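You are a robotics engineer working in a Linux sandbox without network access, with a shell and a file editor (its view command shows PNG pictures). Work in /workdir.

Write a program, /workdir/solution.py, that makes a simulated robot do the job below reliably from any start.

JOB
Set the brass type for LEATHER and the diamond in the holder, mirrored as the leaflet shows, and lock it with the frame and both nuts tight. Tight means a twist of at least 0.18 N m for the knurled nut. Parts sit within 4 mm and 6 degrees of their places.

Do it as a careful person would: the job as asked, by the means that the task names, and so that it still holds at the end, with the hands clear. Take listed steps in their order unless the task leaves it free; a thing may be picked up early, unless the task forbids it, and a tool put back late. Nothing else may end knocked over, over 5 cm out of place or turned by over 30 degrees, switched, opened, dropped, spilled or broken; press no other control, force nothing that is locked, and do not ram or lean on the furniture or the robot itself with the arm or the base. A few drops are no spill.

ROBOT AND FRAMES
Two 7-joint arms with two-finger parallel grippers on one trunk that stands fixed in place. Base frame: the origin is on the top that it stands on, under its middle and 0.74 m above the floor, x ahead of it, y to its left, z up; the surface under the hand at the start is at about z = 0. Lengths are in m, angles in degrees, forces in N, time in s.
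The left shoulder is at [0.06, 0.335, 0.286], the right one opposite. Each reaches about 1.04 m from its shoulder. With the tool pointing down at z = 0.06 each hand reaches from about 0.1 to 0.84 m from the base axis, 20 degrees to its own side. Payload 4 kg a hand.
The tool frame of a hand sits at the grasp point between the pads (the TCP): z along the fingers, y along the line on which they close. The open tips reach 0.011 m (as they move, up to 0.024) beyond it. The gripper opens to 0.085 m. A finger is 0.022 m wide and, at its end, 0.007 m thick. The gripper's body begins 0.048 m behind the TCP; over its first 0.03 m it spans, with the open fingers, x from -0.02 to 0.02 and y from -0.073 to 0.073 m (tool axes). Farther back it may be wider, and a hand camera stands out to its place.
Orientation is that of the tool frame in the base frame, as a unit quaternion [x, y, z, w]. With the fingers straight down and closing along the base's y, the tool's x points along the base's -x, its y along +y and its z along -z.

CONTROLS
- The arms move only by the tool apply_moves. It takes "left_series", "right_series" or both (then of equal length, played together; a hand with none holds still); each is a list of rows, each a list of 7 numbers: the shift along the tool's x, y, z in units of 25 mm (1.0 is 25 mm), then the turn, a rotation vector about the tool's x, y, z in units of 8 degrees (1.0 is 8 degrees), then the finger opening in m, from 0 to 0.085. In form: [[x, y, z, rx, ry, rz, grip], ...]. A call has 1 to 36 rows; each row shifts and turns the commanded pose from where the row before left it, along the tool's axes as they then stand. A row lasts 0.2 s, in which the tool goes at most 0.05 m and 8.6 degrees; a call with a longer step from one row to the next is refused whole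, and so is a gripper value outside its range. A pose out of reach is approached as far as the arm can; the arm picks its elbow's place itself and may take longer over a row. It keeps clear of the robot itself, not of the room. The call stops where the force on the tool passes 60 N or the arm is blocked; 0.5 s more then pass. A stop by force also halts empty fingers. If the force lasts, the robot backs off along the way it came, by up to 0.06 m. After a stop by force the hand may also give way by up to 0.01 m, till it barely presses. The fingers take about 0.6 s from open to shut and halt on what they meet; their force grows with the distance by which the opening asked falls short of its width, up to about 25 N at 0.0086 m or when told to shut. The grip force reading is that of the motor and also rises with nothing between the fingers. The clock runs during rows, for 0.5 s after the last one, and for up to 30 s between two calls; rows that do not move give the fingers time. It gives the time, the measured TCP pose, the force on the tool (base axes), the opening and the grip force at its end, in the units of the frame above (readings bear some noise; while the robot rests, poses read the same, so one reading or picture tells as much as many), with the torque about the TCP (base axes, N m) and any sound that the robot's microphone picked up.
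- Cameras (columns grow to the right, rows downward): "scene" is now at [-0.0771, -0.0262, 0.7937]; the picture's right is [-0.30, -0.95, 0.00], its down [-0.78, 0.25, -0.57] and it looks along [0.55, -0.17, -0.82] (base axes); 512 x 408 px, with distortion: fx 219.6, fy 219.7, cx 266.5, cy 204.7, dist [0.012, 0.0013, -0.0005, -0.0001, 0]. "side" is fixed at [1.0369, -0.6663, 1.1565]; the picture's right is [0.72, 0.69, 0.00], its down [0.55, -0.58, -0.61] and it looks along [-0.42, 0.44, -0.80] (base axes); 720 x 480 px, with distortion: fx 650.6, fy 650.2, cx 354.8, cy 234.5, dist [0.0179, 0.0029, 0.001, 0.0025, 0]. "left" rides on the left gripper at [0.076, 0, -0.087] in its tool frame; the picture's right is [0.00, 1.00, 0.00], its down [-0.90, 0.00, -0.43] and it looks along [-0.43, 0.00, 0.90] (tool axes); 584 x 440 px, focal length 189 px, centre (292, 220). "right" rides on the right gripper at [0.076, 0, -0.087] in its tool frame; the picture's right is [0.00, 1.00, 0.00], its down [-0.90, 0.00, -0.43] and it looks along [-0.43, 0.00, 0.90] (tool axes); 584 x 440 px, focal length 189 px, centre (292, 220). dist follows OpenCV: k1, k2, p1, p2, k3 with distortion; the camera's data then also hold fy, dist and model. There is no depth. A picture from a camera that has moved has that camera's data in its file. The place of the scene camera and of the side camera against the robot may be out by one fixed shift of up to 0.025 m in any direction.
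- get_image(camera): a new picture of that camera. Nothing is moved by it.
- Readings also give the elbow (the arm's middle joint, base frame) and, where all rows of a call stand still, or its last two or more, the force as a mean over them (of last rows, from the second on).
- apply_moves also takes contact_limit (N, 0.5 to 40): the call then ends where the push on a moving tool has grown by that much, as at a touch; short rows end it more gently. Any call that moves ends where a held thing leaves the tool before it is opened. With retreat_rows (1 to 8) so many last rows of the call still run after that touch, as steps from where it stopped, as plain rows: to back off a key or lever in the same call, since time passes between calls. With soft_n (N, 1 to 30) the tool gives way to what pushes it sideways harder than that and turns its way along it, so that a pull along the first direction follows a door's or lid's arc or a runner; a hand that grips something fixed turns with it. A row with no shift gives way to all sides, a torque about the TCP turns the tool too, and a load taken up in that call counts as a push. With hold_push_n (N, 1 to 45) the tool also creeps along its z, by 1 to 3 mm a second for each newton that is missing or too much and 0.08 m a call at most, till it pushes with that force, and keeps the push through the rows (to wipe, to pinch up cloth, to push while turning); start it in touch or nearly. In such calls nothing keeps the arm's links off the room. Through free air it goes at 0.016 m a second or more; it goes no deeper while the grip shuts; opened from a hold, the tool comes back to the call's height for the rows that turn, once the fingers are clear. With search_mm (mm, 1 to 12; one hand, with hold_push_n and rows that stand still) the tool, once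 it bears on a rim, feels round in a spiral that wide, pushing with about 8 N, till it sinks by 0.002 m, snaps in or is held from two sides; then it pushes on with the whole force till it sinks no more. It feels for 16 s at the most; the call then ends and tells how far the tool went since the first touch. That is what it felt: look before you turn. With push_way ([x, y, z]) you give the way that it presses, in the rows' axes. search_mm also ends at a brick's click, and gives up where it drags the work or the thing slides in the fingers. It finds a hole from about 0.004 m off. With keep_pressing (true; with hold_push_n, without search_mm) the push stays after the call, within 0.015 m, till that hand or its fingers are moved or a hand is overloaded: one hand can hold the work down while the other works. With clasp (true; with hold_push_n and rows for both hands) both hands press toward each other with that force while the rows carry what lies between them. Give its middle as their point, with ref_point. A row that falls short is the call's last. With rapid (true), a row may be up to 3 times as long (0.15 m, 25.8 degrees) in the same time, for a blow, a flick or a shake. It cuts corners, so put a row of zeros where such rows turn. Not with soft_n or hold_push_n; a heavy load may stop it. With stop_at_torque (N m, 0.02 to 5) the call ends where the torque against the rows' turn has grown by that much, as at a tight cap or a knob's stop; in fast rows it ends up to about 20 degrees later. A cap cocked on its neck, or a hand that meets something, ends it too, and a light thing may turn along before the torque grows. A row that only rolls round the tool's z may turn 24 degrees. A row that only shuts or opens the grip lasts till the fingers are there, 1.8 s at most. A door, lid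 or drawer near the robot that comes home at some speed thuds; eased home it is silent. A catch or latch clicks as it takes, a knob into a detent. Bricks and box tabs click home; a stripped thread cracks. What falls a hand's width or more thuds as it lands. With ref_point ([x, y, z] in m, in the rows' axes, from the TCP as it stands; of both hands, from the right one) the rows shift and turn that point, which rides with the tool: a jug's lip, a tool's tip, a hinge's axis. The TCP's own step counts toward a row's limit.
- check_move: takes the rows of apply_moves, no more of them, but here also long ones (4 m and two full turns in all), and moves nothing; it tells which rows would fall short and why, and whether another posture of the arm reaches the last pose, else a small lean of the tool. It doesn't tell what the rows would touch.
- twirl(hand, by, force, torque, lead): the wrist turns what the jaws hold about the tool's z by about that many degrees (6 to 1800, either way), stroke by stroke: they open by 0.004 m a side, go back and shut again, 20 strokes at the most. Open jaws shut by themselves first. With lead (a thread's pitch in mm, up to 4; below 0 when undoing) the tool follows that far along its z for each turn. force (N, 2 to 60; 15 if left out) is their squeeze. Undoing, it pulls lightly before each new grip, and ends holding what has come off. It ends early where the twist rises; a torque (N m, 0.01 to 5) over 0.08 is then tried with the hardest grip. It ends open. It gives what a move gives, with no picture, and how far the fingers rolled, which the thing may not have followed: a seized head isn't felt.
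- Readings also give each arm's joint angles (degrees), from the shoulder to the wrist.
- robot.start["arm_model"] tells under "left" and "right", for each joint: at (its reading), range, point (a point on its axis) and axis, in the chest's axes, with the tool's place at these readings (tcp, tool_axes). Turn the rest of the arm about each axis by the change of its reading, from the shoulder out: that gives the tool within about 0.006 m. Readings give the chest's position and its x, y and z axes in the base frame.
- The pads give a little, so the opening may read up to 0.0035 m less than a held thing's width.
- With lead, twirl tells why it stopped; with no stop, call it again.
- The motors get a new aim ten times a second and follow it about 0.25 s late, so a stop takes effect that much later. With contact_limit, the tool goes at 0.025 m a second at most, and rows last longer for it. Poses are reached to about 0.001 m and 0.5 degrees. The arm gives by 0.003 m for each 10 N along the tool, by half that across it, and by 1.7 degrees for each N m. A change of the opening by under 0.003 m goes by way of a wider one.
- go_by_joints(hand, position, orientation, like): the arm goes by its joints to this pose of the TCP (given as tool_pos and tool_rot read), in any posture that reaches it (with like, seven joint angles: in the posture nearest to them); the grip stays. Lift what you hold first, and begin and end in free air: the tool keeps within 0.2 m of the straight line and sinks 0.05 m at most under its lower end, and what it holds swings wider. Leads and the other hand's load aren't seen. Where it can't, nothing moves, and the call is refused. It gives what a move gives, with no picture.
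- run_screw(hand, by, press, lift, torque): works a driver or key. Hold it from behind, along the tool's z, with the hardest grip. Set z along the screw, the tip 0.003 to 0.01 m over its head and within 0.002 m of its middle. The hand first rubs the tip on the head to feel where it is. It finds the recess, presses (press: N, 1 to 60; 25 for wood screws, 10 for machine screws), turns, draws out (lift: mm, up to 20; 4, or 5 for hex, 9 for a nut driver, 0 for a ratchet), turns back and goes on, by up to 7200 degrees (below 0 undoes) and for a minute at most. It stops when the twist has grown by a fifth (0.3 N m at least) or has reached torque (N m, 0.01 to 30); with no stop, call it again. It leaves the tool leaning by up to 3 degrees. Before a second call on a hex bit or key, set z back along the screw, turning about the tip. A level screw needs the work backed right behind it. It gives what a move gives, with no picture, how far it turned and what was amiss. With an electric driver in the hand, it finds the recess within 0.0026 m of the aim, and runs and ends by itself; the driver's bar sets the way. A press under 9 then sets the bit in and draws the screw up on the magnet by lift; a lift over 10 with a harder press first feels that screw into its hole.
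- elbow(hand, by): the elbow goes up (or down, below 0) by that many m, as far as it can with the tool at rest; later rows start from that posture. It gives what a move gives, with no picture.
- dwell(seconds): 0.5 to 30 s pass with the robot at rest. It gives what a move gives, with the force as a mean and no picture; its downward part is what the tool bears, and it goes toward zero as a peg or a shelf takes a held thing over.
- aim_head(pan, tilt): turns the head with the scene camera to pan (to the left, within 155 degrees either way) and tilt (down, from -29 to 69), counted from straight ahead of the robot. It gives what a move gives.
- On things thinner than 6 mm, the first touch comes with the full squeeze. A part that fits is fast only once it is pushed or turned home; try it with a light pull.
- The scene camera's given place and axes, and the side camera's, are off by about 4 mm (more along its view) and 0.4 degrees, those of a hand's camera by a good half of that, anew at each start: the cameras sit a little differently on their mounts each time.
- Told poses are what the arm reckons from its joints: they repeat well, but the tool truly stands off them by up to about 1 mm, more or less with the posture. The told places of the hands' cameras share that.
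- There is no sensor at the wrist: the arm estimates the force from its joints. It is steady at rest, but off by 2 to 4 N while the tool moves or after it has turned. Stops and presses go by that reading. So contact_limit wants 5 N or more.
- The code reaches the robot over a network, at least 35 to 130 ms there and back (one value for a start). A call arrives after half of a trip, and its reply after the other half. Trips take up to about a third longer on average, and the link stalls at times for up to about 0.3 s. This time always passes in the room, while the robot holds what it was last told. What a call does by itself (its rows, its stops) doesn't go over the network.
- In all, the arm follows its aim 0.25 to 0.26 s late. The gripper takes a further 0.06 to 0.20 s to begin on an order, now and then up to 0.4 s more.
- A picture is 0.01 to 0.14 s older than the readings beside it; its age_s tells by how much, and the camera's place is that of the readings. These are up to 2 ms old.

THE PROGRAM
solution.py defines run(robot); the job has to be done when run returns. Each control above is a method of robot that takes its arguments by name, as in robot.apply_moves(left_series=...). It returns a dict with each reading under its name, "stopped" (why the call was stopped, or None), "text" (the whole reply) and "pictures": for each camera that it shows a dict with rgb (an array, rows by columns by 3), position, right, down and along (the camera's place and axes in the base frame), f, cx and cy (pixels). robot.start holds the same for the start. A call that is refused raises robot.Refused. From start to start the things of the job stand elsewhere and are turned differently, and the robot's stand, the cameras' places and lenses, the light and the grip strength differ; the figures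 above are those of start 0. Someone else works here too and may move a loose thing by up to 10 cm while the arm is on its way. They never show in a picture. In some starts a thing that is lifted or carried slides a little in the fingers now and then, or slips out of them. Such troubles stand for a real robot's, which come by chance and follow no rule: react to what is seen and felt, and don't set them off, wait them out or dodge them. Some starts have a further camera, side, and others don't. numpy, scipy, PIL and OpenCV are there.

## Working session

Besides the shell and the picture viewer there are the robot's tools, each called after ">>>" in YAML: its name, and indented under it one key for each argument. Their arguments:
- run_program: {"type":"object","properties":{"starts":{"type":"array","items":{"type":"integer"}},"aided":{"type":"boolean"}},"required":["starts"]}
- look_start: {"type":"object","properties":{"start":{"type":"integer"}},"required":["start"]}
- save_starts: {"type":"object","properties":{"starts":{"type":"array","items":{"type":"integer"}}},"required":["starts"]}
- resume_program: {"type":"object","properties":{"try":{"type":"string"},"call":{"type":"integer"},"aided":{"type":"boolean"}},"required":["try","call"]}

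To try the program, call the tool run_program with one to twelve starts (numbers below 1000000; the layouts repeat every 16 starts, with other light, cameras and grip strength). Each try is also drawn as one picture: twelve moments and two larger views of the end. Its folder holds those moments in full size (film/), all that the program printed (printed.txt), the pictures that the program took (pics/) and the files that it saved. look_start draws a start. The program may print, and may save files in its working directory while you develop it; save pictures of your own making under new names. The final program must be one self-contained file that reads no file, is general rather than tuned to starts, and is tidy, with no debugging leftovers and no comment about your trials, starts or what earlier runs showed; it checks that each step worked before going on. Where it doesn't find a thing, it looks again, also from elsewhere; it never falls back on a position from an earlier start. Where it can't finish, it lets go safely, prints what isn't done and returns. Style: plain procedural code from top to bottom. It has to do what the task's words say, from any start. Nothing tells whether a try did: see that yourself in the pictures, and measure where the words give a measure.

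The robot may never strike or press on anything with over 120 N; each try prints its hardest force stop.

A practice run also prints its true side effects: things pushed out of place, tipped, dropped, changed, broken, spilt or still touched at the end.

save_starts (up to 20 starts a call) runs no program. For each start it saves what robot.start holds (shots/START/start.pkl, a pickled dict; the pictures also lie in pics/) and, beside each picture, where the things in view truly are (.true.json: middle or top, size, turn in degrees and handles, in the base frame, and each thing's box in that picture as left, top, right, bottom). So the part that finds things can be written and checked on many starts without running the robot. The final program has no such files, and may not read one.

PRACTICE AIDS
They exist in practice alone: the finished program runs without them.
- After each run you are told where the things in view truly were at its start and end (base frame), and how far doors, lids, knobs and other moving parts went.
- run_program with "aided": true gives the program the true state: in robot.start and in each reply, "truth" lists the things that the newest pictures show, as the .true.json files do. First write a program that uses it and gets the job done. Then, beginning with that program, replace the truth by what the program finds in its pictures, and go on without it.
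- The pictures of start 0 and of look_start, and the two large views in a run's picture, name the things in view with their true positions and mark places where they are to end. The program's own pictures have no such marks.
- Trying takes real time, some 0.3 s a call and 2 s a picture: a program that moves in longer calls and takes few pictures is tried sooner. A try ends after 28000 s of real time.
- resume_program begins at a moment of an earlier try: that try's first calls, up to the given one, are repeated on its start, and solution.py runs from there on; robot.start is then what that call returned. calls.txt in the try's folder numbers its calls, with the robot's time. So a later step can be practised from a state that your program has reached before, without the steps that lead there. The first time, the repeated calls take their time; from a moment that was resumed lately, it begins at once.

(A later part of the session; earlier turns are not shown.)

```bash
cd /workdir; cat src/40_arms.py src/45_moves.py src/50_edges.py
```

```text
# ---------------------------------------------------------------- the arms and what is in their way

SHOULDERS = {"left": np.array([0.06, 0.335, 0.2856]), "right": np.array([0.06, -0.335, 0.2856])}
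JOINT_SIGNS = {"left": np.array([-1, 1, 1, 1, 1, 1, 1]), "right": np.array([1, 1, -1, 1, -1, 1, -1])}
JOINT_LOW = np.array([-160, -110, -140, 14, -140, -110, -165])
JOINT_HIGH = np.array([160, 110, 140, 139, 140, 110, 165])
JOINT_LEVERS = np.array([0.9, 0.9, 0.6, 0.6, 0.3, 0.35, 0.12])
UPPER_ARM, FOREARM, WRIST_TO_TCP = 0.4208, 0.3143, 0.3095
SWIVELS = np.arange(-70, 71, 10)
ARM_GAP, TRAVEL_GAP = 0.02, 0.015


def arm_pose(hand, joints):
    """The elbow, the wrist and the tool's pose for joint angles, or for an array of them."""
    angles = np.moveaxis(joints * JOINT_SIGNS[hand], -1, 0)
    axes = turn(Z, angles[0]) @ turn(Y, angles[1])
    elbow = SHOULDERS[hand] + UPPER_ARM * axes[..., 2]
    axes = axes @ turn(Z, angles[2]) @ turn(Y, angles[3])
    wrist = elbow + FOREARM * axes[..., 2]
    axes = axes @ turn(Z, angles[4]) @ turn(Y, angles[5]) @ turn(Z, angles[6] + 180)
    return elbow, wrist, (wrist + WRIST_TO_TCP * axes[..., 2], axes)


def bearing(direction, sign):
    """The turns about z and then y that point the z axis along each direction."""
    return (np.degrees(np.arctan2(sign * direction[:, 1], sign * direction[:, 0])),
            sign * np.degrees(np.arccos(np.clip(direction[:, 2], -1, 1))))


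def postures(hand, pose):
    """The joint angles for a tool pose, a row for each branch and swivel of the elbow, and which are usable."""
    span = pose[0] - WRIST_TO_TCP * pose[1][:, 2] - SHOULDERS[hand]
    length, along = np.linalg.norm(span), unit(span)
    up = unit(Z - along * along[2])
    foot = (UPPER_ARM ** 2 - FOREARM ** 2 + length ** 2) / (2 * length)
    upper = foot * along + np.sqrt(max(UPPER_ARM ** 2 - foot ** 2, 0)) * (turn(along, SWIVELS) @ up)
    branches = []
    for shoulder_sign, wrist_sign in itertools.product((1, -1), repeat=2):
        first, second = bearing(unit(upper), shoulder_sign)
        axes = turn(Z, first) @ turn(Y, second)
        third, fourth = bearing(np.einsum("nji,nj->ni", axes, unit(span - upper)), 1)
        rest = np.swapaxes(axes @ turn(Z, third) @ turn(Y, fourth), 1, 2) @ pose[1]
        fifth, sixth = bearing(rest[:, :, 2], wrist_sign)
        seventh = np.degrees(np.arctan2(-wrist_sign * rest[:, 2, 1], wrist_sign * rest[:, 2, 0]))
        branches.append(np.stack([first, second, third, fourth, fifth, sixth, seventh], 1))
    joints = np.vstack(branches) * JOINT_SIGNS[hand]
    return joints, ((joints > JOINT_LOW) & (joints < JOINT_HIGH)).all(1)


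def block(pose, low, high):
    """An obstacle: a box between two corners in the frame of a pose."""
    return place(pose, (np.array(low) + high) / 2), pose[1], (np.array(high) - low) / 2, 0.0


def rod(start, end, radius):
    """An obstacle: all that lies within a radius of a line."""
    start, end = np.array(start, float), np.array(end, float)
    axes = Rotation.align_vectors([end - start], [Z])[0].as_matrix()
    return (start + end) / 2, axes, Z * np.linalg.norm(end - start) / 2, radius


BASE = flat_pose(0, 0, 0, 0)
HEADROOM = block(BASE, (-3, -3, -1), (3, 3, 0.035))


def gaps(points, radii, obstacles):
    """For each group of balls (the last axis but one), the least distance to the obstacles."""
    centres, axes, halves, roundings = (np.array(column, np.float32) for column in zip(*obstacles))
    inside = points.astype(np.float32) @ np.hstack(axes) - np.einsum("ni,nij->nj", centres, axes).ravel()
    x, y, z = np.moveaxis((np.abs(inside) - halves.ravel()).reshape(*points.shape[:-1], -1, 3), -1, 0)
    outside = np.sqrt(np.maximum(x, 0) ** 2 + np.maximum(y, 0) ** 2 + np.maximum(z, 0) ** 2)
    distance = outside + np.minimum(np.maximum(np.maximum(x, y), z), 0) - roundings
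    return (distance.min(-1) - radii).min(-1)


def robot_obstacles(hand, other_joints):
    """The mast, the feet of both arms and the whole of the other arm."""
    other = OTHER[hand]
    elbow, wrist, tool = arm_pose(other, other_joints)
    return [rod((0, 0, -0.05), (0, 0, 0.02), 0.048), rod((0, 0, 0.09), (-0.2, 0, 0.8), 0.025),
            block(BASE, (-0.037, -0.037, 0), (0.037, 0.037, 0.085)), block(BASE, (-0.125, -0.027, 0.08), (0.075, 0.027, 0.11)),
            rod((-0.2, 0, 0.8), (-0.08, 0, 0.8), 0.09),
            rod(SHOULDERS[hand] * [1, 1, 0], SHOULDERS[hand], 0.052),
            rod(SHOULDERS[other] * [1, 1, 0], SHOULDERS[other], 0.065),
            rod(SHOULDERS[other], elbow, 0.07), rod(elbow, wrist, 0.065),
            rod(wrist, place(tool, (0, 0, -0.1)), 0.06), block(tool, (-0.065, -0.08, -0.18), (0.105, 0.08, 0.025))]


def obstacles_for(job, hand, ignore=None, other_joints=None):
    """All that is in the way of an arm, the table first; the other arm counts as parked unless it is given."""
    parts = [block(part.pose, OUTLINES[part.kind].min(0), OUTLINES[part.kind].max(0))
             for part in job.parts if part is not ignore and not part.held]
    return job.room + job.boards + parts + robot_obstacles(hand, job.parking[OTHER[hand]] if other_joints is None else other_joints)


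def arm_gaps(hand, joints, obstacles):
    elbow, wrist, tool = arm_pose(hand, joints)
    links = [(SHOULDERS[hand], elbow, (0.45, 0.6, 0.75, 0.9, 1)), (elbow, wrist, (0.2, 0.4, 0.6, 0.8, 1)),
             (wrist, tool[0], (0.18, 0.36, 0.5))]
    points = np.stack([start + (end - start) * share for start, end, shares in links for share in shares], -2)
    return gaps(points, np.array([0.058] * 4 + [0.066] + [0.055] * 5 + [0.045] * 3), obstacles)


def hand_gaps(tool, balls, obstacles):
    return gaps(balls[:, :3] @ np.swapaxes(tool[1], -1, -2) + tool[0][..., None, :], balls[:, 3], obstacles)


def best_posture(hand, now, poses, obstacles):
    """The (cost, joint angles) at the first pose from which the arm passes through the others, or None."""
    first, usable = postures(hand, poses[0])
    cost = np.tile(np.abs(SWIVELS), 4) / 40 + np.abs(first - now).max(1) / 100
    previous = first
    for pose in poses:
        joints, fits = postures(hand, pose)
        usable &= fits & (np.abs(joints - previous).max(1) < 45)
        if not usable.any():
            return None
        gap = arm_gaps(hand, joints[usable], obstacles)
        cost[usable] += 2 * ramp(gap, 0.07, ARM_GAP) / len(poses)
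        cost += 3 * ramp(np.minimum(joints - JOINT_LOW, JOINT_HIGH - joints).min(1), 20, 0) / len(poses)
        cost += 2 * ramp(np.abs(joints[:, 5]), 25, 0) / len(poses)
        usable[usable] = gap > ARM_GAP
        previous = joints
    best = np.where(usable, cost, np.inf).argmin()
    return (cost[best], first[best]) if usable[best] else None


def exposure(job, hand, joints):
    """How high up, and how far out toward the table's edge, a held part would be in some postures."""
    where = local(job.holder, arm_pose(hand, joints)[2][0])
    return np.maximum(where[..., 2] - 0.12, 0) + np.maximum((np.abs(where[..., :2]) - [0.5, 0.22]).max(-1), 0)


def find_route(job, hand, goal):
    """Postures, the goal last, between which the joints can turn evenly with nothing in the way, or None.

    A part is carried as low, and as far from the table's edge, as may be.
    """
    start, obstacles = joints_of(job, hand), obstacles_for(job, hand, None, joints_of(job, OTHER[hand]))
    balls = np.vstack([hand_balls(job.reading[hand + "_width"]), job.load[hand]])

    def room(joints):
        tool = arm_pose(hand, joints)[2]
        return np.stack([arm_gaps(hand, joints, obstacles), hand_gaps(tool, balls, obstacles),
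                         hand_gaps(tool, balls, [HEADROOM])], -1)

    def free(first, second):
        way = np.linspace(first, second, int(np.radians(np.abs(second - first)) @ JOINT_LEVERS / 0.025) + 3)
        return (room(way[1::5]) > least).all() and (room(way) > least).all()

    def cost(first, second):
        turns = np.abs(second - first).max(-1)
        risk = exposure(job, hand, np.linspace(first, second, 6)).max(0) if len(job.load[hand]) else 0
        return turns + 20 * (turns > 0) + 600 * risk

    least = np.minimum(TRAVEL_GAP, room(np.array([start, goal])).min(0) - 0.003)
    if free(start, goal):
        return [goal]
    draw = np.random.default_rng(0)
    vias = list(start + draw.uniform(0, 1, (150, 1)) * (goal - start)
                + draw.normal(0, 1, (150, 7)) * draw.uniform(3, 45, (150, 1)))
    for end, rise in itertools.product((start, (start + goal) / 2, goal), (0.03, 0.06, 0.1, 0.15, 0.3)):
        joints, usable = postures(hand, shifted(arm_pose(hand, end)[2], rise * Z))
        vias += sorted(joints[usable], key=lambda via: np.abs(via - end).sum())[:1]
    vias = np.clip(vias, JOINT_LOW, JOINT_HIGH)
    vias = vias[room(vias).min(1) > TRAVEL_GAP]
    leaving, arriving = vias[[free(start, via) for via in vias]], vias[[free(via, goal) for via in vias]]
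    costs = cost(start, leaving)[:, None] + cost(leaving[:, None], arriving) + cost(arriving, goal)
    for row, column in zip(*np.unravel_index(np.argsort(costs.ravel())[:300], costs.shape)):
        if free(leaving[row], arriving[column]):
            return [leaving[row], arriving[column], goal]
    return None


# ---------------------------------------------------------------- moving

NO_LOAD = np.zeros((0, 4))


def joints_of(job, hand):
    return np.array(job.reading[hand + "_joint angles"], float)


def tool_pose(job, hand):
    return (np.array(job.reading[hand + "_tool_pos"], float),
            Rotation.from_quat(job.reading[hand + "_tool_rot"]).as_matrix())


def take_reading(job, hand, reply, aim):
    """Keep a reply and the pose that later rows start from; True if the call ran to its end."""
    job.reading = reply
    job.aim[hand] = tool_pose(job, hand) if reply["stopped"] or aim is None else aim
    return not reply["stopped"]


def glide(job, hand, pose, step=0.02, **options):
    """Move the tool along a straight line; True if nothing stopped it."""
    start = job.aim[hand]
    spin = Rotation.from_matrix(start[1].T @ pose[1]).as_rotvec(degrees=True)
    count = min(int(max(np.linalg.norm(pose[0] - start[0]) / step, np.linalg.norm(spin) / 6)) + 1, 36)
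    axes = start[1] @ Rotation.from_rotvec(np.outer(np.arange(count) / count, spin), degrees=True).as_matrix()
    rows = [[*shift, *(spin / count / 8), job.grip[hand]] for shift in (pose[0] - start[0]) @ axes / count / 0.025]
    return take_reading(job, hand, job.robot.apply_moves(**{hand + "_series": np.array(rows).tolist()}, **options), pose)


def set_grip(job, hand, opening):
    """Open or shut the fingers and give the opening that they come to."""
    job.grip[hand] = float(np.clip(opening, 0, WIDE_OPEN))
    glide(job, hand, job.aim[hand])
    return job.reading[hand + "_width"]


def swing(job, hand, joints, halvings=4):
    """Turn the joints evenly to a posture, in halves where the tool would stray or the robot refuses; True if there."""
    start, pose = joints_of(job, hand), arm_pose(hand, joints)[2]
    way = arm_pose(hand, np.linspace(start, joints, 15))[2][0]
    line = np.linspace(way[0], way[-1], 15)
    if not halvings or np.linalg.norm(way - line, axis=1).max() < 0.12 and way[:, 2].min() > line[:, 2].min() - 0.025:
        try:
            reply = job.robot.go_by_joints(hand=hand, position=pose[0].tolist(), like=joints.tolist(),
                                           orientation=Rotation.from_matrix(pose[1]).as_quat().tolist())
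            return take_reading(job, hand, reply, pose)
        except job.robot.Refused:
            if not halvings:
                return glide(job, hand, pose, 0.01)
    return swing(job, hand, (start + joints) / 2, halvings - 1) and swing(job, hand, joints, halvings - 1)


def travel(job, hand, goal):
    """Take the arm through free air to a posture; True if it got there."""
    route = find_route(job, hand, goal)
    return bool(route) and all(np.abs(via - joints_of(job, hand)).max() < 0.5 or swing(job, hand, via) for via in route)


def parking_posture(hand, room):
    """The arm raised over its own foot, out of the other arm's way."""
    choices = np.array([[swing, 10, 0, 45, 0, 40, 0] for swing in range(-30, 31, 10)], float)
    return choices[(np.minimum(arm_gaps(hand, choices, room), 0.045) - 1e-4 * np.abs(choices[:, 0])).argmax()]


def park(job, hand):
    return np.abs(joints_of(job, hand) - job.parking[hand]).max() < 10 or travel(job, hand, job.parking[hand])


def go(job, hand, joints):
    """Park the other arm and take this one to a posture; True if both got there."""
    return park(job, OTHER[hand]) and travel(job, hand, joints)


def go_to_best(job, hand, choices):
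    """Take the hand to the start of the cheapest of some (cost, poses) in free air; gives the poses, or None."""
    obstacles, balls, found = obstacles_for(job, hand), hand_balls(WIDE_OPEN), []
    for cost, poses in choices:
        if all(hand_gaps(pose, balls, obstacles + [HEADROOM]) > TRAVEL_GAP for pose in poses):
            posture = best_posture(hand, joints_of(job, hand), poses, obstacles)
            found += [(cost + posture[0], posture[1], poses)] if posture else []
    return next((poses for _, joints, poses in sorted(found, key=lambda each: each[0])[:3] if go(job, hand, joints)), None)


# ---------------------------------------------------------------- fitting the holder and the frame by their edges

def edge_pixels(view, pose, edges):
    """Where a model's edge points fall, the direction across each edge, and which of them are plain to see."""
    points, facing, drop = place(pose, edges[:, :3]), edges[:, 3:6] @ pose[1].T, edges[:, 6:]
    pixels = project(view, points)
    along = unit(project(view, points + 1e-4 * np.cross(pose[1][:, 2], facing)) - pixels)
    across = along[:, ::-1] * [1, -1]
    wall = np.abs(((project(view, points - drop * pose[1][:, 2]) - pixels) * across).sum(1))
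    wall_shows = ((view["pose"][0] - points) * facing).sum(1) > 0
    clear = sample(view["free"].astype(np.float32), pixels[None] + np.multiply.outer([-4, 0, 4], across)).min(0) > 0.99
    return pixels, across, clear & (~wall_shows | (wall > 3))


def search_edges(view, pose, edges, reach):
    """The level pose, within reach mm of a guess, at which the model's edges meet the most contrast."""
    grey = cv2.GaussianBlur(np.log(view["rgb"].mean(2) + 30), (0, 0), 1.0)
    slope = np.dstack(np.gradient(grey)[::-1]) * view["free"][..., None]
    ticks = np.arange(-reach, reach + 0.1, 0.7) / 1000
    shifts = corners(ticks, ticks, [0]) @ pose[1].T
    best = (-1, pose)
    for yaw in np.arange(-reach, reach + 0.1, 1.2) / 3:
        turned = changed(pose, [5], yaw)
        across = edge_pixels(view, turned, edges)[1]
        contrast = sample(slope, project(view, place(turned, edges[:, :3]) + shifts[:, None]), (0, 0))
        score = np.sqrt(np.minimum(np.abs((contrast * across).sum(2)), 0.12)).sum(1)
        best = max(best, (score.max(), shifted(turned, shifts[score.argmax()])), key=lambda pair: pair[0])
    return best[1]


def measure_edges(view, pose, edges, reach):
    """The model's edge points that show within reach pixels: (points, where they show, direction across)."""
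    pixels, across, clear = edge_pixels(view, pose, edges)
    steps = np.arange(-reach - 0.75, reach + 0.76, 0.25)
    line = pixels[:, None] + steps[:, None] * across[:, None]
    smooth = cv2.GaussianBlur(view["rgb"], (0, 0), 0.6)
    profile = sum(sample(smooth, line + side * across[:, None, ::-1] * [1, -1]) for side in (-1.5, -0.5, 0.5, 1.5)) / 4
    contrast = np.linalg.norm(profile[:, 4:] - profile[:, :-4], axis=2)
    peak = contrast.argmax(1)
    weights = np.maximum(contrast - 0.6 * contrast.max(1, keepdims=True), 0)
    weights *= np.abs(np.arange(contrast.shape[1]) - peak[:, None]) <= 4
    offset = weights @ steps[2:-2] / (weights.sum(1) + 1e-9)
    found = clear & (contrast.max(1) > 8) & (peak > 0) & (peak < contrast.shape[1] - 1)
    return edges[found, :3], (pixels + offset[:, None] * across)[found], across[found], clear.sum()


def edge_errors(view, pose, measured):
    return ((project(view, place(pose, measured[0])) - measured[1]) * measured[2]).sum(1)


def fit_edges(views, pose, edges, freedoms, reaches=(3, 2, 1.5)):
    """The pose that lays a model's edges on those in the views, and the share of them that agree."""
    for reach in reaches:
        measured = [measure_edges(view, pose, edges, reach) for view in views]

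        def errors(values):
            moved = changed(pose, freedoms, values)
            return np.concatenate([edge_errors(view, moved, each) for view, each in zip(views, measured)] + [0.03 * values])

        fit = least_squares(errors, np.zeros(len(freedoms)), loss="cauchy", f_scale=reach / 5)
        pose = changed(pose, freedoms, fit.x)
    return pose, (np.abs(fit.fun[:-len(freedoms)]) < 0.6).sum() / max(sum(each[3] for each in measured), 30)


def fit_camera(views, holder):
    """The holder's pose and the error of the hand camera's mount, from several views of the holder."""
    guesses = [search_edges(view, holder, HOLDER_EDGES, 12) for view in views]
    guesses = [fit_edges([view], guess, HOLDER_EDGES, (0, 1, 2, 5))[0] for view, guess in zip(views, guesses)]
    for reach in (2, 2, 1.5):
        measured = [measure_edges(view, guess, HOLDER_EDGES, reach) for view, guess in zip(views, guesses)]

        def errors(values):
            moved = changed(holder, ON_THE_LEVEL, values[:3])
            cameras = [dict(view, pose=changed(view["told"], ANY_WAY, values[3:])) for view in views]
            return np.concatenate([edge_errors(camera, moved, each) for camera, each in zip(cameras, measured)]
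                                  + [values[3:] * np.repeat([0.1, 1.0], 3)])

        fit = least_squares(errors, np.zeros(9), loss="soft_l1", f_scale=0.3)
        for view in views:
            view["pose"] = changed(view["told"], ANY_WAY, fit.x[3:])
        guesses = [changed(holder, ON_THE_LEVEL, fit.x[:3])] * len(views)
    return guesses[0], fit.x[3:], (np.abs(fit.fun) < 0.7).sum() / max(sum(each[3] for each in measured), 100)
```

```bash
cd /workdir; cat src/55_brass.py src/60_room.py src/65_looking.py
```

```text
# ---------------------------------------------------------------- fitting brass parts by their looks

COMPASS = turn(Z, np.arange(0, 360, 22.5))[:, :2, 0]
SLIDING = np.eye(6)[[0, 1, 5]]
# A reading with less doubt than the first is sure, one with more than the second is worthless.
SURE, HOPELESS = 0.14, 0.28


def cut_out(view, point, radius=0.03):
    """The square of a view around a point, or None where the view shows too little of it."""
    centre = project(view, point)
    size = np.abs(project(view, point + radius * np.vstack([np.eye(3), -np.eye(3)])) - centre).max()
    low = np.maximum(centre - size, 0).astype(int)
    high = np.minimum(centre + size + 1, view["rgb"].shape[1::-1]).astype(int)
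    if size > 120 or (high - low).min() < size * 1.3:
        return None
    window = np.s_[low[1]:high[1], low[0]:high[0]]
    patch = {name: view[name] for name in ("pose", "f", "bend")}
    patch.update({name: materials(view)[name][window] for name in ("brass", "wood")})
    grey = cv2.GaussianBlur(view["rgb"][window][..., :2].mean(2), (0, 0), 0.5)
    return dict(patch, centre=view["centre"] - low, grey=grey * np.exp(-view["table"][2]),
                free=view["free"][window].astype(np.float32))


def render(patch, kind, pose):
    """How much of each pixel a part covers, how much its dark face, and how much its letter."""
    rows, columns = patch["grey"].shape
    canvas = np.zeros((3 * rows, 3 * columns, 3), np.uint8)
    height = local(pose, patch["pose"][0])[2]
    shapes = [(points, paint) for points, paint, side in SHAPES[kind] if side == 0 or side * height > 0.012]
    pixels = project(patch, place(pose, np.vstack([points for points, _ in shapes])))
    pixels, done = np.round((3 * pixels + 1) * 16).astype(np.int32), 0
    for points, paint in shapes:
        cv2.fillConvexPoly(canvas, cv2.convexHull(pixels[done:done + len(points)]), paint, shift=4)
        done += len(points)
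    drawn = cv2.resize(canvas, (columns, rows), interpolation=cv2.INTER_AREA).astype(np.float32) / 255
    return cv2.split(cv2.GaussianBlur(drawn, (5, 5), 0.85))


def misfit(patch, kind, pose, outline):
    """Pixel by pixel, how the patch differs from a part's outline (weighted) and face; and the part's area.

    Brass that is some way from the part is taken for a neighbour.
    """
    cover, face, letter = render(patch, kind, pose)
    near = np.minimum(8 * cv2.GaussianBlur(cover, (0, 0), 3), 1)
    errors = outline * (patch["brass"] - cover) * near * (1 - face) ** 2
    inner = face ** 3 * patch["free"]
    if inner.sum() > 5:
        share = letter / np.maximum(face, 0.01)
        dark, light = ((patch["grey"] * inner * part).sum() / ((inner * part).sum() + 1e-3)
                       for part in ((1 - share) ** 4, share ** 4))
        dark = min(dark, 0.45)
        errors = errors + inner * (np.clip((patch["grey"] - dark) / max(light - dark, 0.25), -0.2, 1.2) - share)
    return (errors * patch["free"]).ravel(), ((cover if outline else face) * patch["free"]).sum()


def fit_looks(patches, kind, pose, axes, rounds=4, outline=1.0):
    """Improve a part's pose along and about some axes, rows of (shift, turn); gives it with the misfit left."""
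    def moved(values):
        shift, spin = np.split(values @ axes, 2)
        return pose[0] + shift / 1000, Rotation.from_rotvec(3 * spin, degrees=True).as_matrix() @ pose[1]

    def errors(values):
        return np.concatenate([misfit(patch, kind, moved(values), outline)[0] for patch in patches])

    values, now = np.zeros(len(axes)), errors(np.zeros(len(axes)))
    for _ in range(rounds):
        slope = np.array([errors(values + step) - errors(values - step) for step in 0.35 * np.eye(len(axes))]) / 0.7
        step = np.clip(-np.linalg.solve(slope @ slope.T + 0.02 * np.eye(len(axes)), slope @ now), -1.5, 1.5)
        trials = [(errors(values + size * step), size) for size in (0.6, 1.2, 2.4)]
        better, size = min(trials, key=lambda trial: trial[0] @ trial[0])
        if better @ better >= now @ now:
            break
        values, now = values + size * step, better
    return moved(values)


def badness(patches, kind, pose, outline=1.0):
    """The squared misfit of a part as a share of its area: near 0 where it explains the patches."""
    pairs = [misfit(patch, kind, pose, outline) for patch in patches]
    return np.mean([(errors @ errors + 3) / (area + 3) for errors, area in pairs])


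def face_template(letter, yaw):
    """A type's letter and the mask of its face, as they lie on a level grid."""
    above = {"pose": (Z + 0.0115 * Z, turn(X, 180)), "f": 1 / FACE_STEP, "bend": 0, "centre": np.array([18, 18]),
             "grey": np.zeros((37, 37))}
    _, face, stroke = (layer[::-1] for layer in render(above, letter, flat_pose(0, 0, 0, yaw)))
    return stroke / np.maximum(face, 0.01), (face > 0.6).astype(np.float32)


FACE_STEP = 0.0008
FACES = {(letter, yaw): face_template(letter, yaw) for letter in TYPE_WIDTHS for yaw in range(0, 360, 10)}


def face_guesses(patches, point, floors):
    """Upright types (kind, pose, floor) whose faces are most like what shows near a point."""
    guesses = []
    for floor in floors:
        cells = level_grid(point, 0.024, FACE_STEP) + (floor + 0.0235) * Z
        top = sum(sample(np.log(patch["grey"] + 0.25), project(patch, cells)) for patch in patches)
        for (letter, yaw), (stroke, face) in FACES.items():
            score = cv2.matchTemplate(top - top.mean(), stroke, cv2.TM_CCOEFF_NORMED, mask=face)
            score = np.nan_to_num(score, posinf=0)
            row, column = np.unravel_index(score.argmax(), score.shape)
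            pose = flat_pose(*cells[row + 18, column + 18, :2], floor + 0.012, yaw)
            guesses.append((-score.max(), letter, pose, floor))
    guesses.sort(key=lambda guess: guess[0])
    return [guess[1:] for letter in TYPE_WIDTHS for guess in [each for each in guesses if each[1] == letter][:4]]


def blob_of(patch, point, halved):
    """The pixels of the brass thing nearest to a point, or of its nearer half; None if there is none."""
    brass = (patch["brass"] * patch["free"] > 0.45).astype(np.uint8)
    count, labels, stats, _ = cv2.connectedComponentsWithStats(cv2.dilate(brass, np.ones((3, 3), np.uint8)))
    blobs = [np.argwhere((labels == label) & (brass > 0))[:, ::-1] for label in range(1, count)
             if stats[label, cv2.CC_STAT_AREA] > brass.size / 40]
    if halved:
        lengthwise = [(blob - blob.mean(0)) @ np.linalg.eigh(np.cov(blob.T))[1][:, 1] for blob in blobs]
        blobs = [blob[side * along > 0] for blob, along in zip(blobs, lengthwise) for side in (1, -1)]
    return min(blobs, key=lambda blob: np.linalg.norm(blob.mean(0) - project(patch, point)), default=None)


def centred(views, point, halved):
    """The middle of the brass thing near a point, and the patches and blobs that show it.

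    A view in which the brass glares, and so shows much less of its colour than in the others, is left out.
    """
    for _ in range(3):
        found = [(patch, blob) for view in views
                 if (patch := cut_out(view, point)) and (blob := blob_of(patch, point, halved)) is not None]
        middles = [on_plane(patch, (blob.min(0) + blob.max(0)) / 2, point[2]) for patch, blob in found]
        point = np.mean(middles or [point], 0)
    found.sort(key=lambda pair: -len(pair[1]))
    return point, [pair for rank, pair in enumerate(found) if rank < 2 or len(pair[1]) > 0.4 * len(found[0][1])]


def resting_guesses(patch, blob, floors, kinds, rests):
    """Resting poses (kind, pose, floor) whose outlines are most like that of a blob."""
    extent = (blob @ COMPASS.T).max(0) + 0.4
    guesses = []
    for kind, floor, rest in itertools.product(kinds, floors, rests):
        axes = turn(Z, [0] if kind == "nut" and abs(rest[2, 2]) > 0.9 else np.arange(0, 360, 12)) @ rest
        outlines = OUTLINES[kind] @ np.swapaxes(axes, 1, 2)
        middle = on_plane(patch, blob.mean(0), floor - outlines[0, :, 2].min())
        slope = COMPASS @ (project(patch, middle + 0.001 * np.array([X, Y])) - project(patch, middle)).T * 1000
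        errors = extent - (project(patch, middle + outlines) @ COMPASS.T).max(1)
        shifts = errors @ np.linalg.pinv(slope).T
        left = np.std(errors - shifts @ slope.T, axis=1) + 0.5 * np.abs(errors.mean(1))
        guesses += [(left[i], kind, (middle + np.append(shifts[i], 0), axes[i]), floor) for i in np.argsort(left)[:8]]
    return [guess[1:] for guess in sorted(guesses, key=lambda guess: guess[0])[:70]]


def refined(patches, guesses, count, outline):
    """So many of the best guesses that are unlike each other, fitted to the patches: (doubt, kind, pose, floor)."""
    readings = []
    for kind, pose, floor in sorted(guesses, key=lambda guess: badness(patches, *guess[:2], outline)):
        alike = [other for other in readings if (kind, floor) == (other[1], other[3])]
        if len(readings) < count and all(angle_between(pose[1], other[2][1]) > 20 for other in alike):
            pose = fit_looks(patches, kind, pose, SLIDING, 3, outline)
            ring = pose[0] * [1, 1, 0] + disc(0.024, floor)
            wood = np.mean([sample(patch["wood"], project(patch, ring[None]), 0.5) for patch in patches])
            unlikely = 0.1 * ramp(abs(wood - (floor == BOARD_TOP)), 0.4, 0.8) + 0.02 * (abs(pose[1][2, 2]) < 0.9)
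            readings.append((badness(patches, kind, pose) + unlikely, kind, pose, floor))
    return readings


def recognise(views, point, floors):
    """The likeliest readings (doubt, kind, pose, floor) of the brass thing near a point, the best first.

    It is tried as an upright type, then as a nut or a lying type, and then as one of two things that touch.
    """
    readings = []
    for halved in (False, True):
        middle, found = centred(views, point, halved)
        patches = [patch for patch, _ in found]
        if len(found) > 1 and all(reading[0] > SURE for reading in readings):
            readings += refined(patches, face_guesses(patches, middle, floors), 4, 0.0)
        if len(found) > 1 and all(reading[0] > SURE for reading in readings):
            for kinds, rests, count in ((["nut"], NUT_RESTS[:2], 2), (["nut"], NUT_RESTS[2:], 3), ("DLTAN", TYPE_RESTS, 6)):
                guesses = [guess for pair in found[:2] for guess in resting_guesses(*pair, floors, kinds, rests)]
                readings += refined(patches, guesses, count, 1.0)
    return sorted(readings, key=lambda reading: reading[0])


# ---------------------------------------------------------------- the room

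def room_obstacles(holder, leaflet):
    """The table with its far corners, the wall behind the leaflet, the leaflet on its stand and the holder."""
    shoulder = max(local(holder, point)[1] for point in SHOULDERS.values())
    wall = max(local(holder, place(leaflet, (0, 0.19, 0)))[1], shoulder + 0.085)
    return [block(holder, (-3, -3, -1), (3, 3, 0)), block(holder, (-3, wall, 0), (3, 3, 3)),
            block(holder, (-1, wall - 0.17, 0), (-0.5, wall, 0.13)), block(holder, (0.5, wall - 0.17, 0), (1, wall, 0.13)),
            block((leaflet[0], leaflet[1] @ turn(X, -27)), (-0.215, -0.004, -0.01), (0.215, 0.03, 0.302)),
            block(leaflet, (-0.215, 0.13, 0), (0.215, 0.2, 0.265)),
            block(holder, (-0.158, -0.013, 0), (0.158, 0.013, 0.008)),
            block(holder, (-0.135, -0.04, 0), (0.135, 0.04, 0.01)),
            block(holder, (-0.125, -0.024, 0), (0.125, 0.024, 0.031))] + [
        rod(place(holder, (x, 0, 0.03)), place(holder, (x, 0, 0.047)), 0.003) for x in STUDS]


def find_holder_and_leaflet(views):
    """The poses of the holder, its y toward the leaflet, and of the leaflet's lower edge; None if they do not show."""
    score, x, y, yaw = match_pattern(views, HOLDER_PATTERN, (0.45, 0), 0.5, 0.006, range(0, 180, 6))
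    if score < 0.6:
        return None
    _, x, y, yaw = match_pattern(views, HOLDER_PATTERN, (x, y), 0.02, 0.002, yaw + np.arange(-6, 7))
    yaws = [yaw + side + skew for side in (0, 180) for skew in range(-20, 21, 4)]
    score, *leaflet = match_pattern(views, LEAFLET_PATTERN, (x, y), 0.45, 0.006, yaws)
    if score < 0.6:
        return None
    leaflet = flat_pose(*leaflet[:2], 0, leaflet[2])
    return flat_pose(x, y, 0, yaw + 180 * (local(flat_pose(x, y, 0, yaw), leaflet[0])[1] < 0)), leaflet


# ---------------------------------------------------------------- looking for things

# The heights at which a loose frame may lie, and those at which the holder and what is in it may bear a part.
FRAME_HEIGHTS = (0.0235, 0.0115, 0.0025, 0.0345, 0.0505)
HOLDER_FLOORS = (0.0, 0.010, 0.024, 0.031, 0.037, 0.048)
WORK_AREA, HOLDER_AREA = np.array([0.7, 0.4]), np.array([0.145, 0.05])
# Ways to look at a place: the tool's lean and the slant of the line of sight.
LOOKING_LEANS = ((0, 0), (20, 10), (35, 22), (45, 30), (55, 38))


def look(job, hand, opening=None):
    """A view from a hand's camera, with the fingers left out."""
    view = make_view(job.robot.get_image(camera=hand)["pictures"][hand], job.camera_error[hand])
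    view["tool"] = compose(view["told"], inverse(CAMERA_MOUNT))
    fingers = [place(view["tool"], hull) for hull in hand_hulls(opening or job.reading[hand + "_width"])]
    view["free"] = ~hull_mask(view, fingers, 2 if job.camera_error[hand].any() else 7)
    view["table"] = table_colour(view, job.table.get(hand, table_colour(view)))
    job.table.setdefault(hand, view["table"])
    return view


def camera_at(point, axes):
    """The pose of a tool with given axes whose camera is at a point."""
    return point - axes @ CAMERA_MOUNT[0], axes


def calibrate(job, hand):
    """Learn from the holder how a hand's camera sits on its mount, and where that arm finds the holder."""
    views = []
    for height in (0.272, 0.31):
        for yaw, along in ((90, 0.06), (90, -0.06), (0, 0.05), (-90, 0)):
            tools = [(abs(skew) / 20, job.holder[1] @ tool_down(yaw + skew)) for skew in (0, -20, 20, -40, 40)]
            middle = place(job.holder, (along, 0, height))
            if go_to_best(job, hand, [(cost, [camera_at(middle + 0.015 * axes[:, 0], axes)]) for cost, axes in tools]):
                views.append(look(job, hand))
        if len(views) >= 3:
            holder, error, share = fit_camera(views, job.holder)
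            if share > 0.6:
                job.holder_for[hand], job.camera_error[hand] = holder, error
                return True
    return False


def look_down(job, point, height, spread=0.0):
    """Views of a point from above, by whichever hand gets there: one, or three from places so far around."""
    choices = []
    for yaw, (lean, slant) in itertools.product(range(0, 360, 30), LOOKING_LEANS):
        sight = turn(Z, yaw) @ turn(Y, -slant) @ Z
        middle = camera_at(point + (height + 0.02 * bool(lean)) * sight / sight[2], tool_down(yaw, lean))
        around = turn(Z, yaw + (180 if lean else 0) + np.array([-110, 0, 110])) @ (spread * X)
        for size in (1.0, 0.6) if spread else (0.0,):
            poses = [shifted(middle, size * shift) for shift in around]
            choices.append((lean / 20 - 6 * size, poses if spread else poses[:1]))
    for hand in job.hands:
        poses = go_to_best(job, hand, choices)
        if poses:
            if job.grip[hand] < WIDE_OPEN:
                set_grip(job, hand, WIDE_OPEN)
            return [look(job, hand)] + [look(job, hand) for pose in poses[1:] if glide(job, hand, pose)]
    return []


def on_holder(job, point):
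    return (np.abs(local(job.holder, point)[:2]) < HOLDER_AREA).all()


def note_spots(job, view):
    """Add to the job's spots the places where a view shows brass that no known thing explains."""
    known = [place(part.pose, OUTLINES[part.kind]) for part in job.parts if not part.held and part.kind != "frame"]
    known.append(place(job.leaflet, corners((-0.22, 0.22), (-0.01, 0.01), (0.01, 0.31)) @ turn(X, -27).T))
    brass = (materials(view)["brass"] > 0.5) & view["free"] & ~hull_mask(view, known, 4)
    joined = cv2.morphologyEx(brass.astype(np.uint8), cv2.MORPH_CLOSE, np.ones((9, 9), np.uint8))
    _, _, stats, centres = cv2.connectedComponentsWithStats(joined)
    for area, centre in zip(stats[1:, cv2.CC_STAT_AREA], centres[1:]):
        point = on_plane(view, centre, 0.016)
        if on_holder(job, on_plane(view, centre, 0.036)):
            point = on_plane(view, centre, 0.036)
        size = area * (local(view["pose"], point)[2] / view["f"]) ** 2
        steep = unit(view["pose"][0] - point)[2] > 0.6
        fresh = all(np.linalg.norm(point - other) > 0.03 for other in job.spots + job.dismissed)
        on_table = (np.abs(local(job.holder, point)[:2]) < WORK_AREA).all()
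        on_leaflet = abs(local(job.leaflet, point)[0]) < 0.22 and local(job.leaflet, point)[1] > 0
        if 5e-5 < size < 3e-3 and steep and fresh and on_table and not on_leaflet:
            job.spots.append(point)


def find_boards(job):
    """The wooden boards that show in the overview, as obstacles."""
    cells, boards = level_grid(job.holder[0], 0.7, 0.003), []
    wood = top_view(job.overview, "wood", BOARD_TOP, cells)[0] > 0.5
    wood &= (np.abs(local(job.holder, cells)[..., :2]) > [0.16, 0.06]).any(-1)
    wood = cv2.morphologyEx(wood.astype(np.uint8), cv2.MORPH_OPEN, np.ones((5, 5), np.uint8))
    count, labels = cv2.connectedComponents(cv2.dilate(wood, np.ones((25, 25), np.uint8)))
    for label in range(1, count):
        (x, y), size, yaw = cv2.minAreaRect(cells[(labels == label) & (wood > 0), :2].astype(np.float32))
        if 0.1 < min(size) and max(size) < 0.3:
            half = np.array(size) / 2 + 0.003
            boards.append(block(flat_pose(x, y, 0, yaw), (*-half, 0), (*half, BOARD_TOP - 0.001)))
    return boards


def survey(job):
    """Look over the whole table from above, each time from other places, and note what may be a part."""
    draw = np.random.default_rng(job.surveys)
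    scatter = 0.05 * min(job.surveys, 1)
    job.surveys, job.overview, job.dismissed = job.surveys + 1, [], []
    for x, y in ((-0.42, 0.12), (-0.42, -0.14), (-0.14, -0.14), (0.14, -0.14), (0.4, -0.14), (0.4, 0.12), (0.14, 0.1),
                 (-0.14, 0.1)):
        point = place(job.holder, (x, y, 0)) + draw.uniform(-scatter, scatter, 3) * [1, 1, 0]
        job.overview += look_down(job, point, 0.3)
    job.boards = find_boards(job) or job.boards
    for view in job.overview:
        note_spots(job, view)


def new_part(job, kind, pose, doubt):
    if kind in TYPE_WIDTHS and pose[1][2, 2] > 0.9:
        pose = aligned(kind, pose, job.holder[1])
    job.parts.append(SimpleNamespace(kind=kind, pose=pose, doubt=doubt, held=False, tight=False))


def forget(job, parts):
    job.parts = [part for part in job.parts if not any(part is other for other in parts)]


def hide_neighbours(job, view, point):
    """Leave the known brass parts out of a view, but for any that is right at a point."""
    known = [place(part.pose, OUTLINES[part.kind]) for part in job.parts
             if part.kind != "frame" and np.linalg.norm(part.pose[0] - point) > 0.005]
    return dict(view, free=view["free"] & (~hull_mask(view, known, 1) | hull_mask(view, [point + disc(0.008, 0)], 0)))


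def identify(job, point):
    """Look closely at a spot and add the brass part that is there, if any, to the job's parts."""
    views = look_down(job, point, 0.155, spread=0.08)
    floors = HOLDER_FLOORS if on_holder(job, point) else (0.0, BOARD_TOP)
    readings = recognise([hide_neighbours(job, view, point) for view in views], point, floors)
    doubt, kind, pose, _ = readings[0] if readings else (1, None, None, None)
    if doubt > HOPELESS or any(np.linalg.norm(part.pose[0] - pose[0]) < 0.008 for part in job.parts):
        job.dismissed.append(point)
        return
    new_part(job, kind, pose, doubt)
    for view in views:
        note_spots(job, view)


def identify_all(job):
    """Identify all noted spots, the nearest first."""
    while job.spots:
        here = tool_pose(job, job.hands[0])[0]
        job.spots.sort(key=lambda point: -np.linalg.norm(point - here))
        spot = job.spots.pop()
        if all(np.linalg.norm(part.pose[0] - spot) > 0.014 for part in job.parts if part.kind != "frame"):
            identify(job, spot)


def fit_frame(views, x, y, yaw):
    """The frame's pose near a place, level or else lying aslant on something, and the share of its edges that agree."""
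    def fitted(height, slant, freedoms):
        guess = search_edges(views[0], changed(flat_pose(x, y, height, yaw), [4], slant), FRAME_EDGES, 10)
        return fit_edges(views, guess, FRAME_EDGES, freedoms, (4, 3, 2, 1.5))

    level = max((fitted(height, 0, ON_THE_LEVEL) for height in FRAME_HEIGHTS), key=lambda fit: fit[1])
    if level[1] > 0.85:
        return level
    aslant = max((fitted(height, slant, ANY_WAY) for height in (0.012, 0.026, 0.04) for slant in (-12, -4, 4, 12)),
                 key=lambda fit: fit[1])
    return aslant if aslant[1] > level[1] + 0.1 else level


def find_frame(job, views):
    """Add the locking frame to the job's parts if it shows in the views and bears a closer look."""
    score, x, y, yaw = match_pattern(views, FRAME_PATTERN, job.holder[0], 0.55, 0.006, range(0, 180, 5))
    close = look_down(job, np.array([x, y, 0]), 0.27, spread=0.06) if score > 0.4 else []
    if close:
        pose, share = fit_frame(close, *match_pattern(close, FRAME_PATTERN, (x, y), 0.04, 0.002, yaw + np.arange(-8, 9))[1:])
        if share > 0.5:
            new_part(job, "frame", pose, 1 - share)
            if abs(pose[0][2] - FRAME_HEIGHTS[0]) < 0.002 and pose[1][2, 2] > 0.9995:
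                job.room += [block(pose, (x - 0.008, -0.04, -0.02), (x + 0.008, 0.04, -0.0025)) for x in (-0.065, 0.065)]
```

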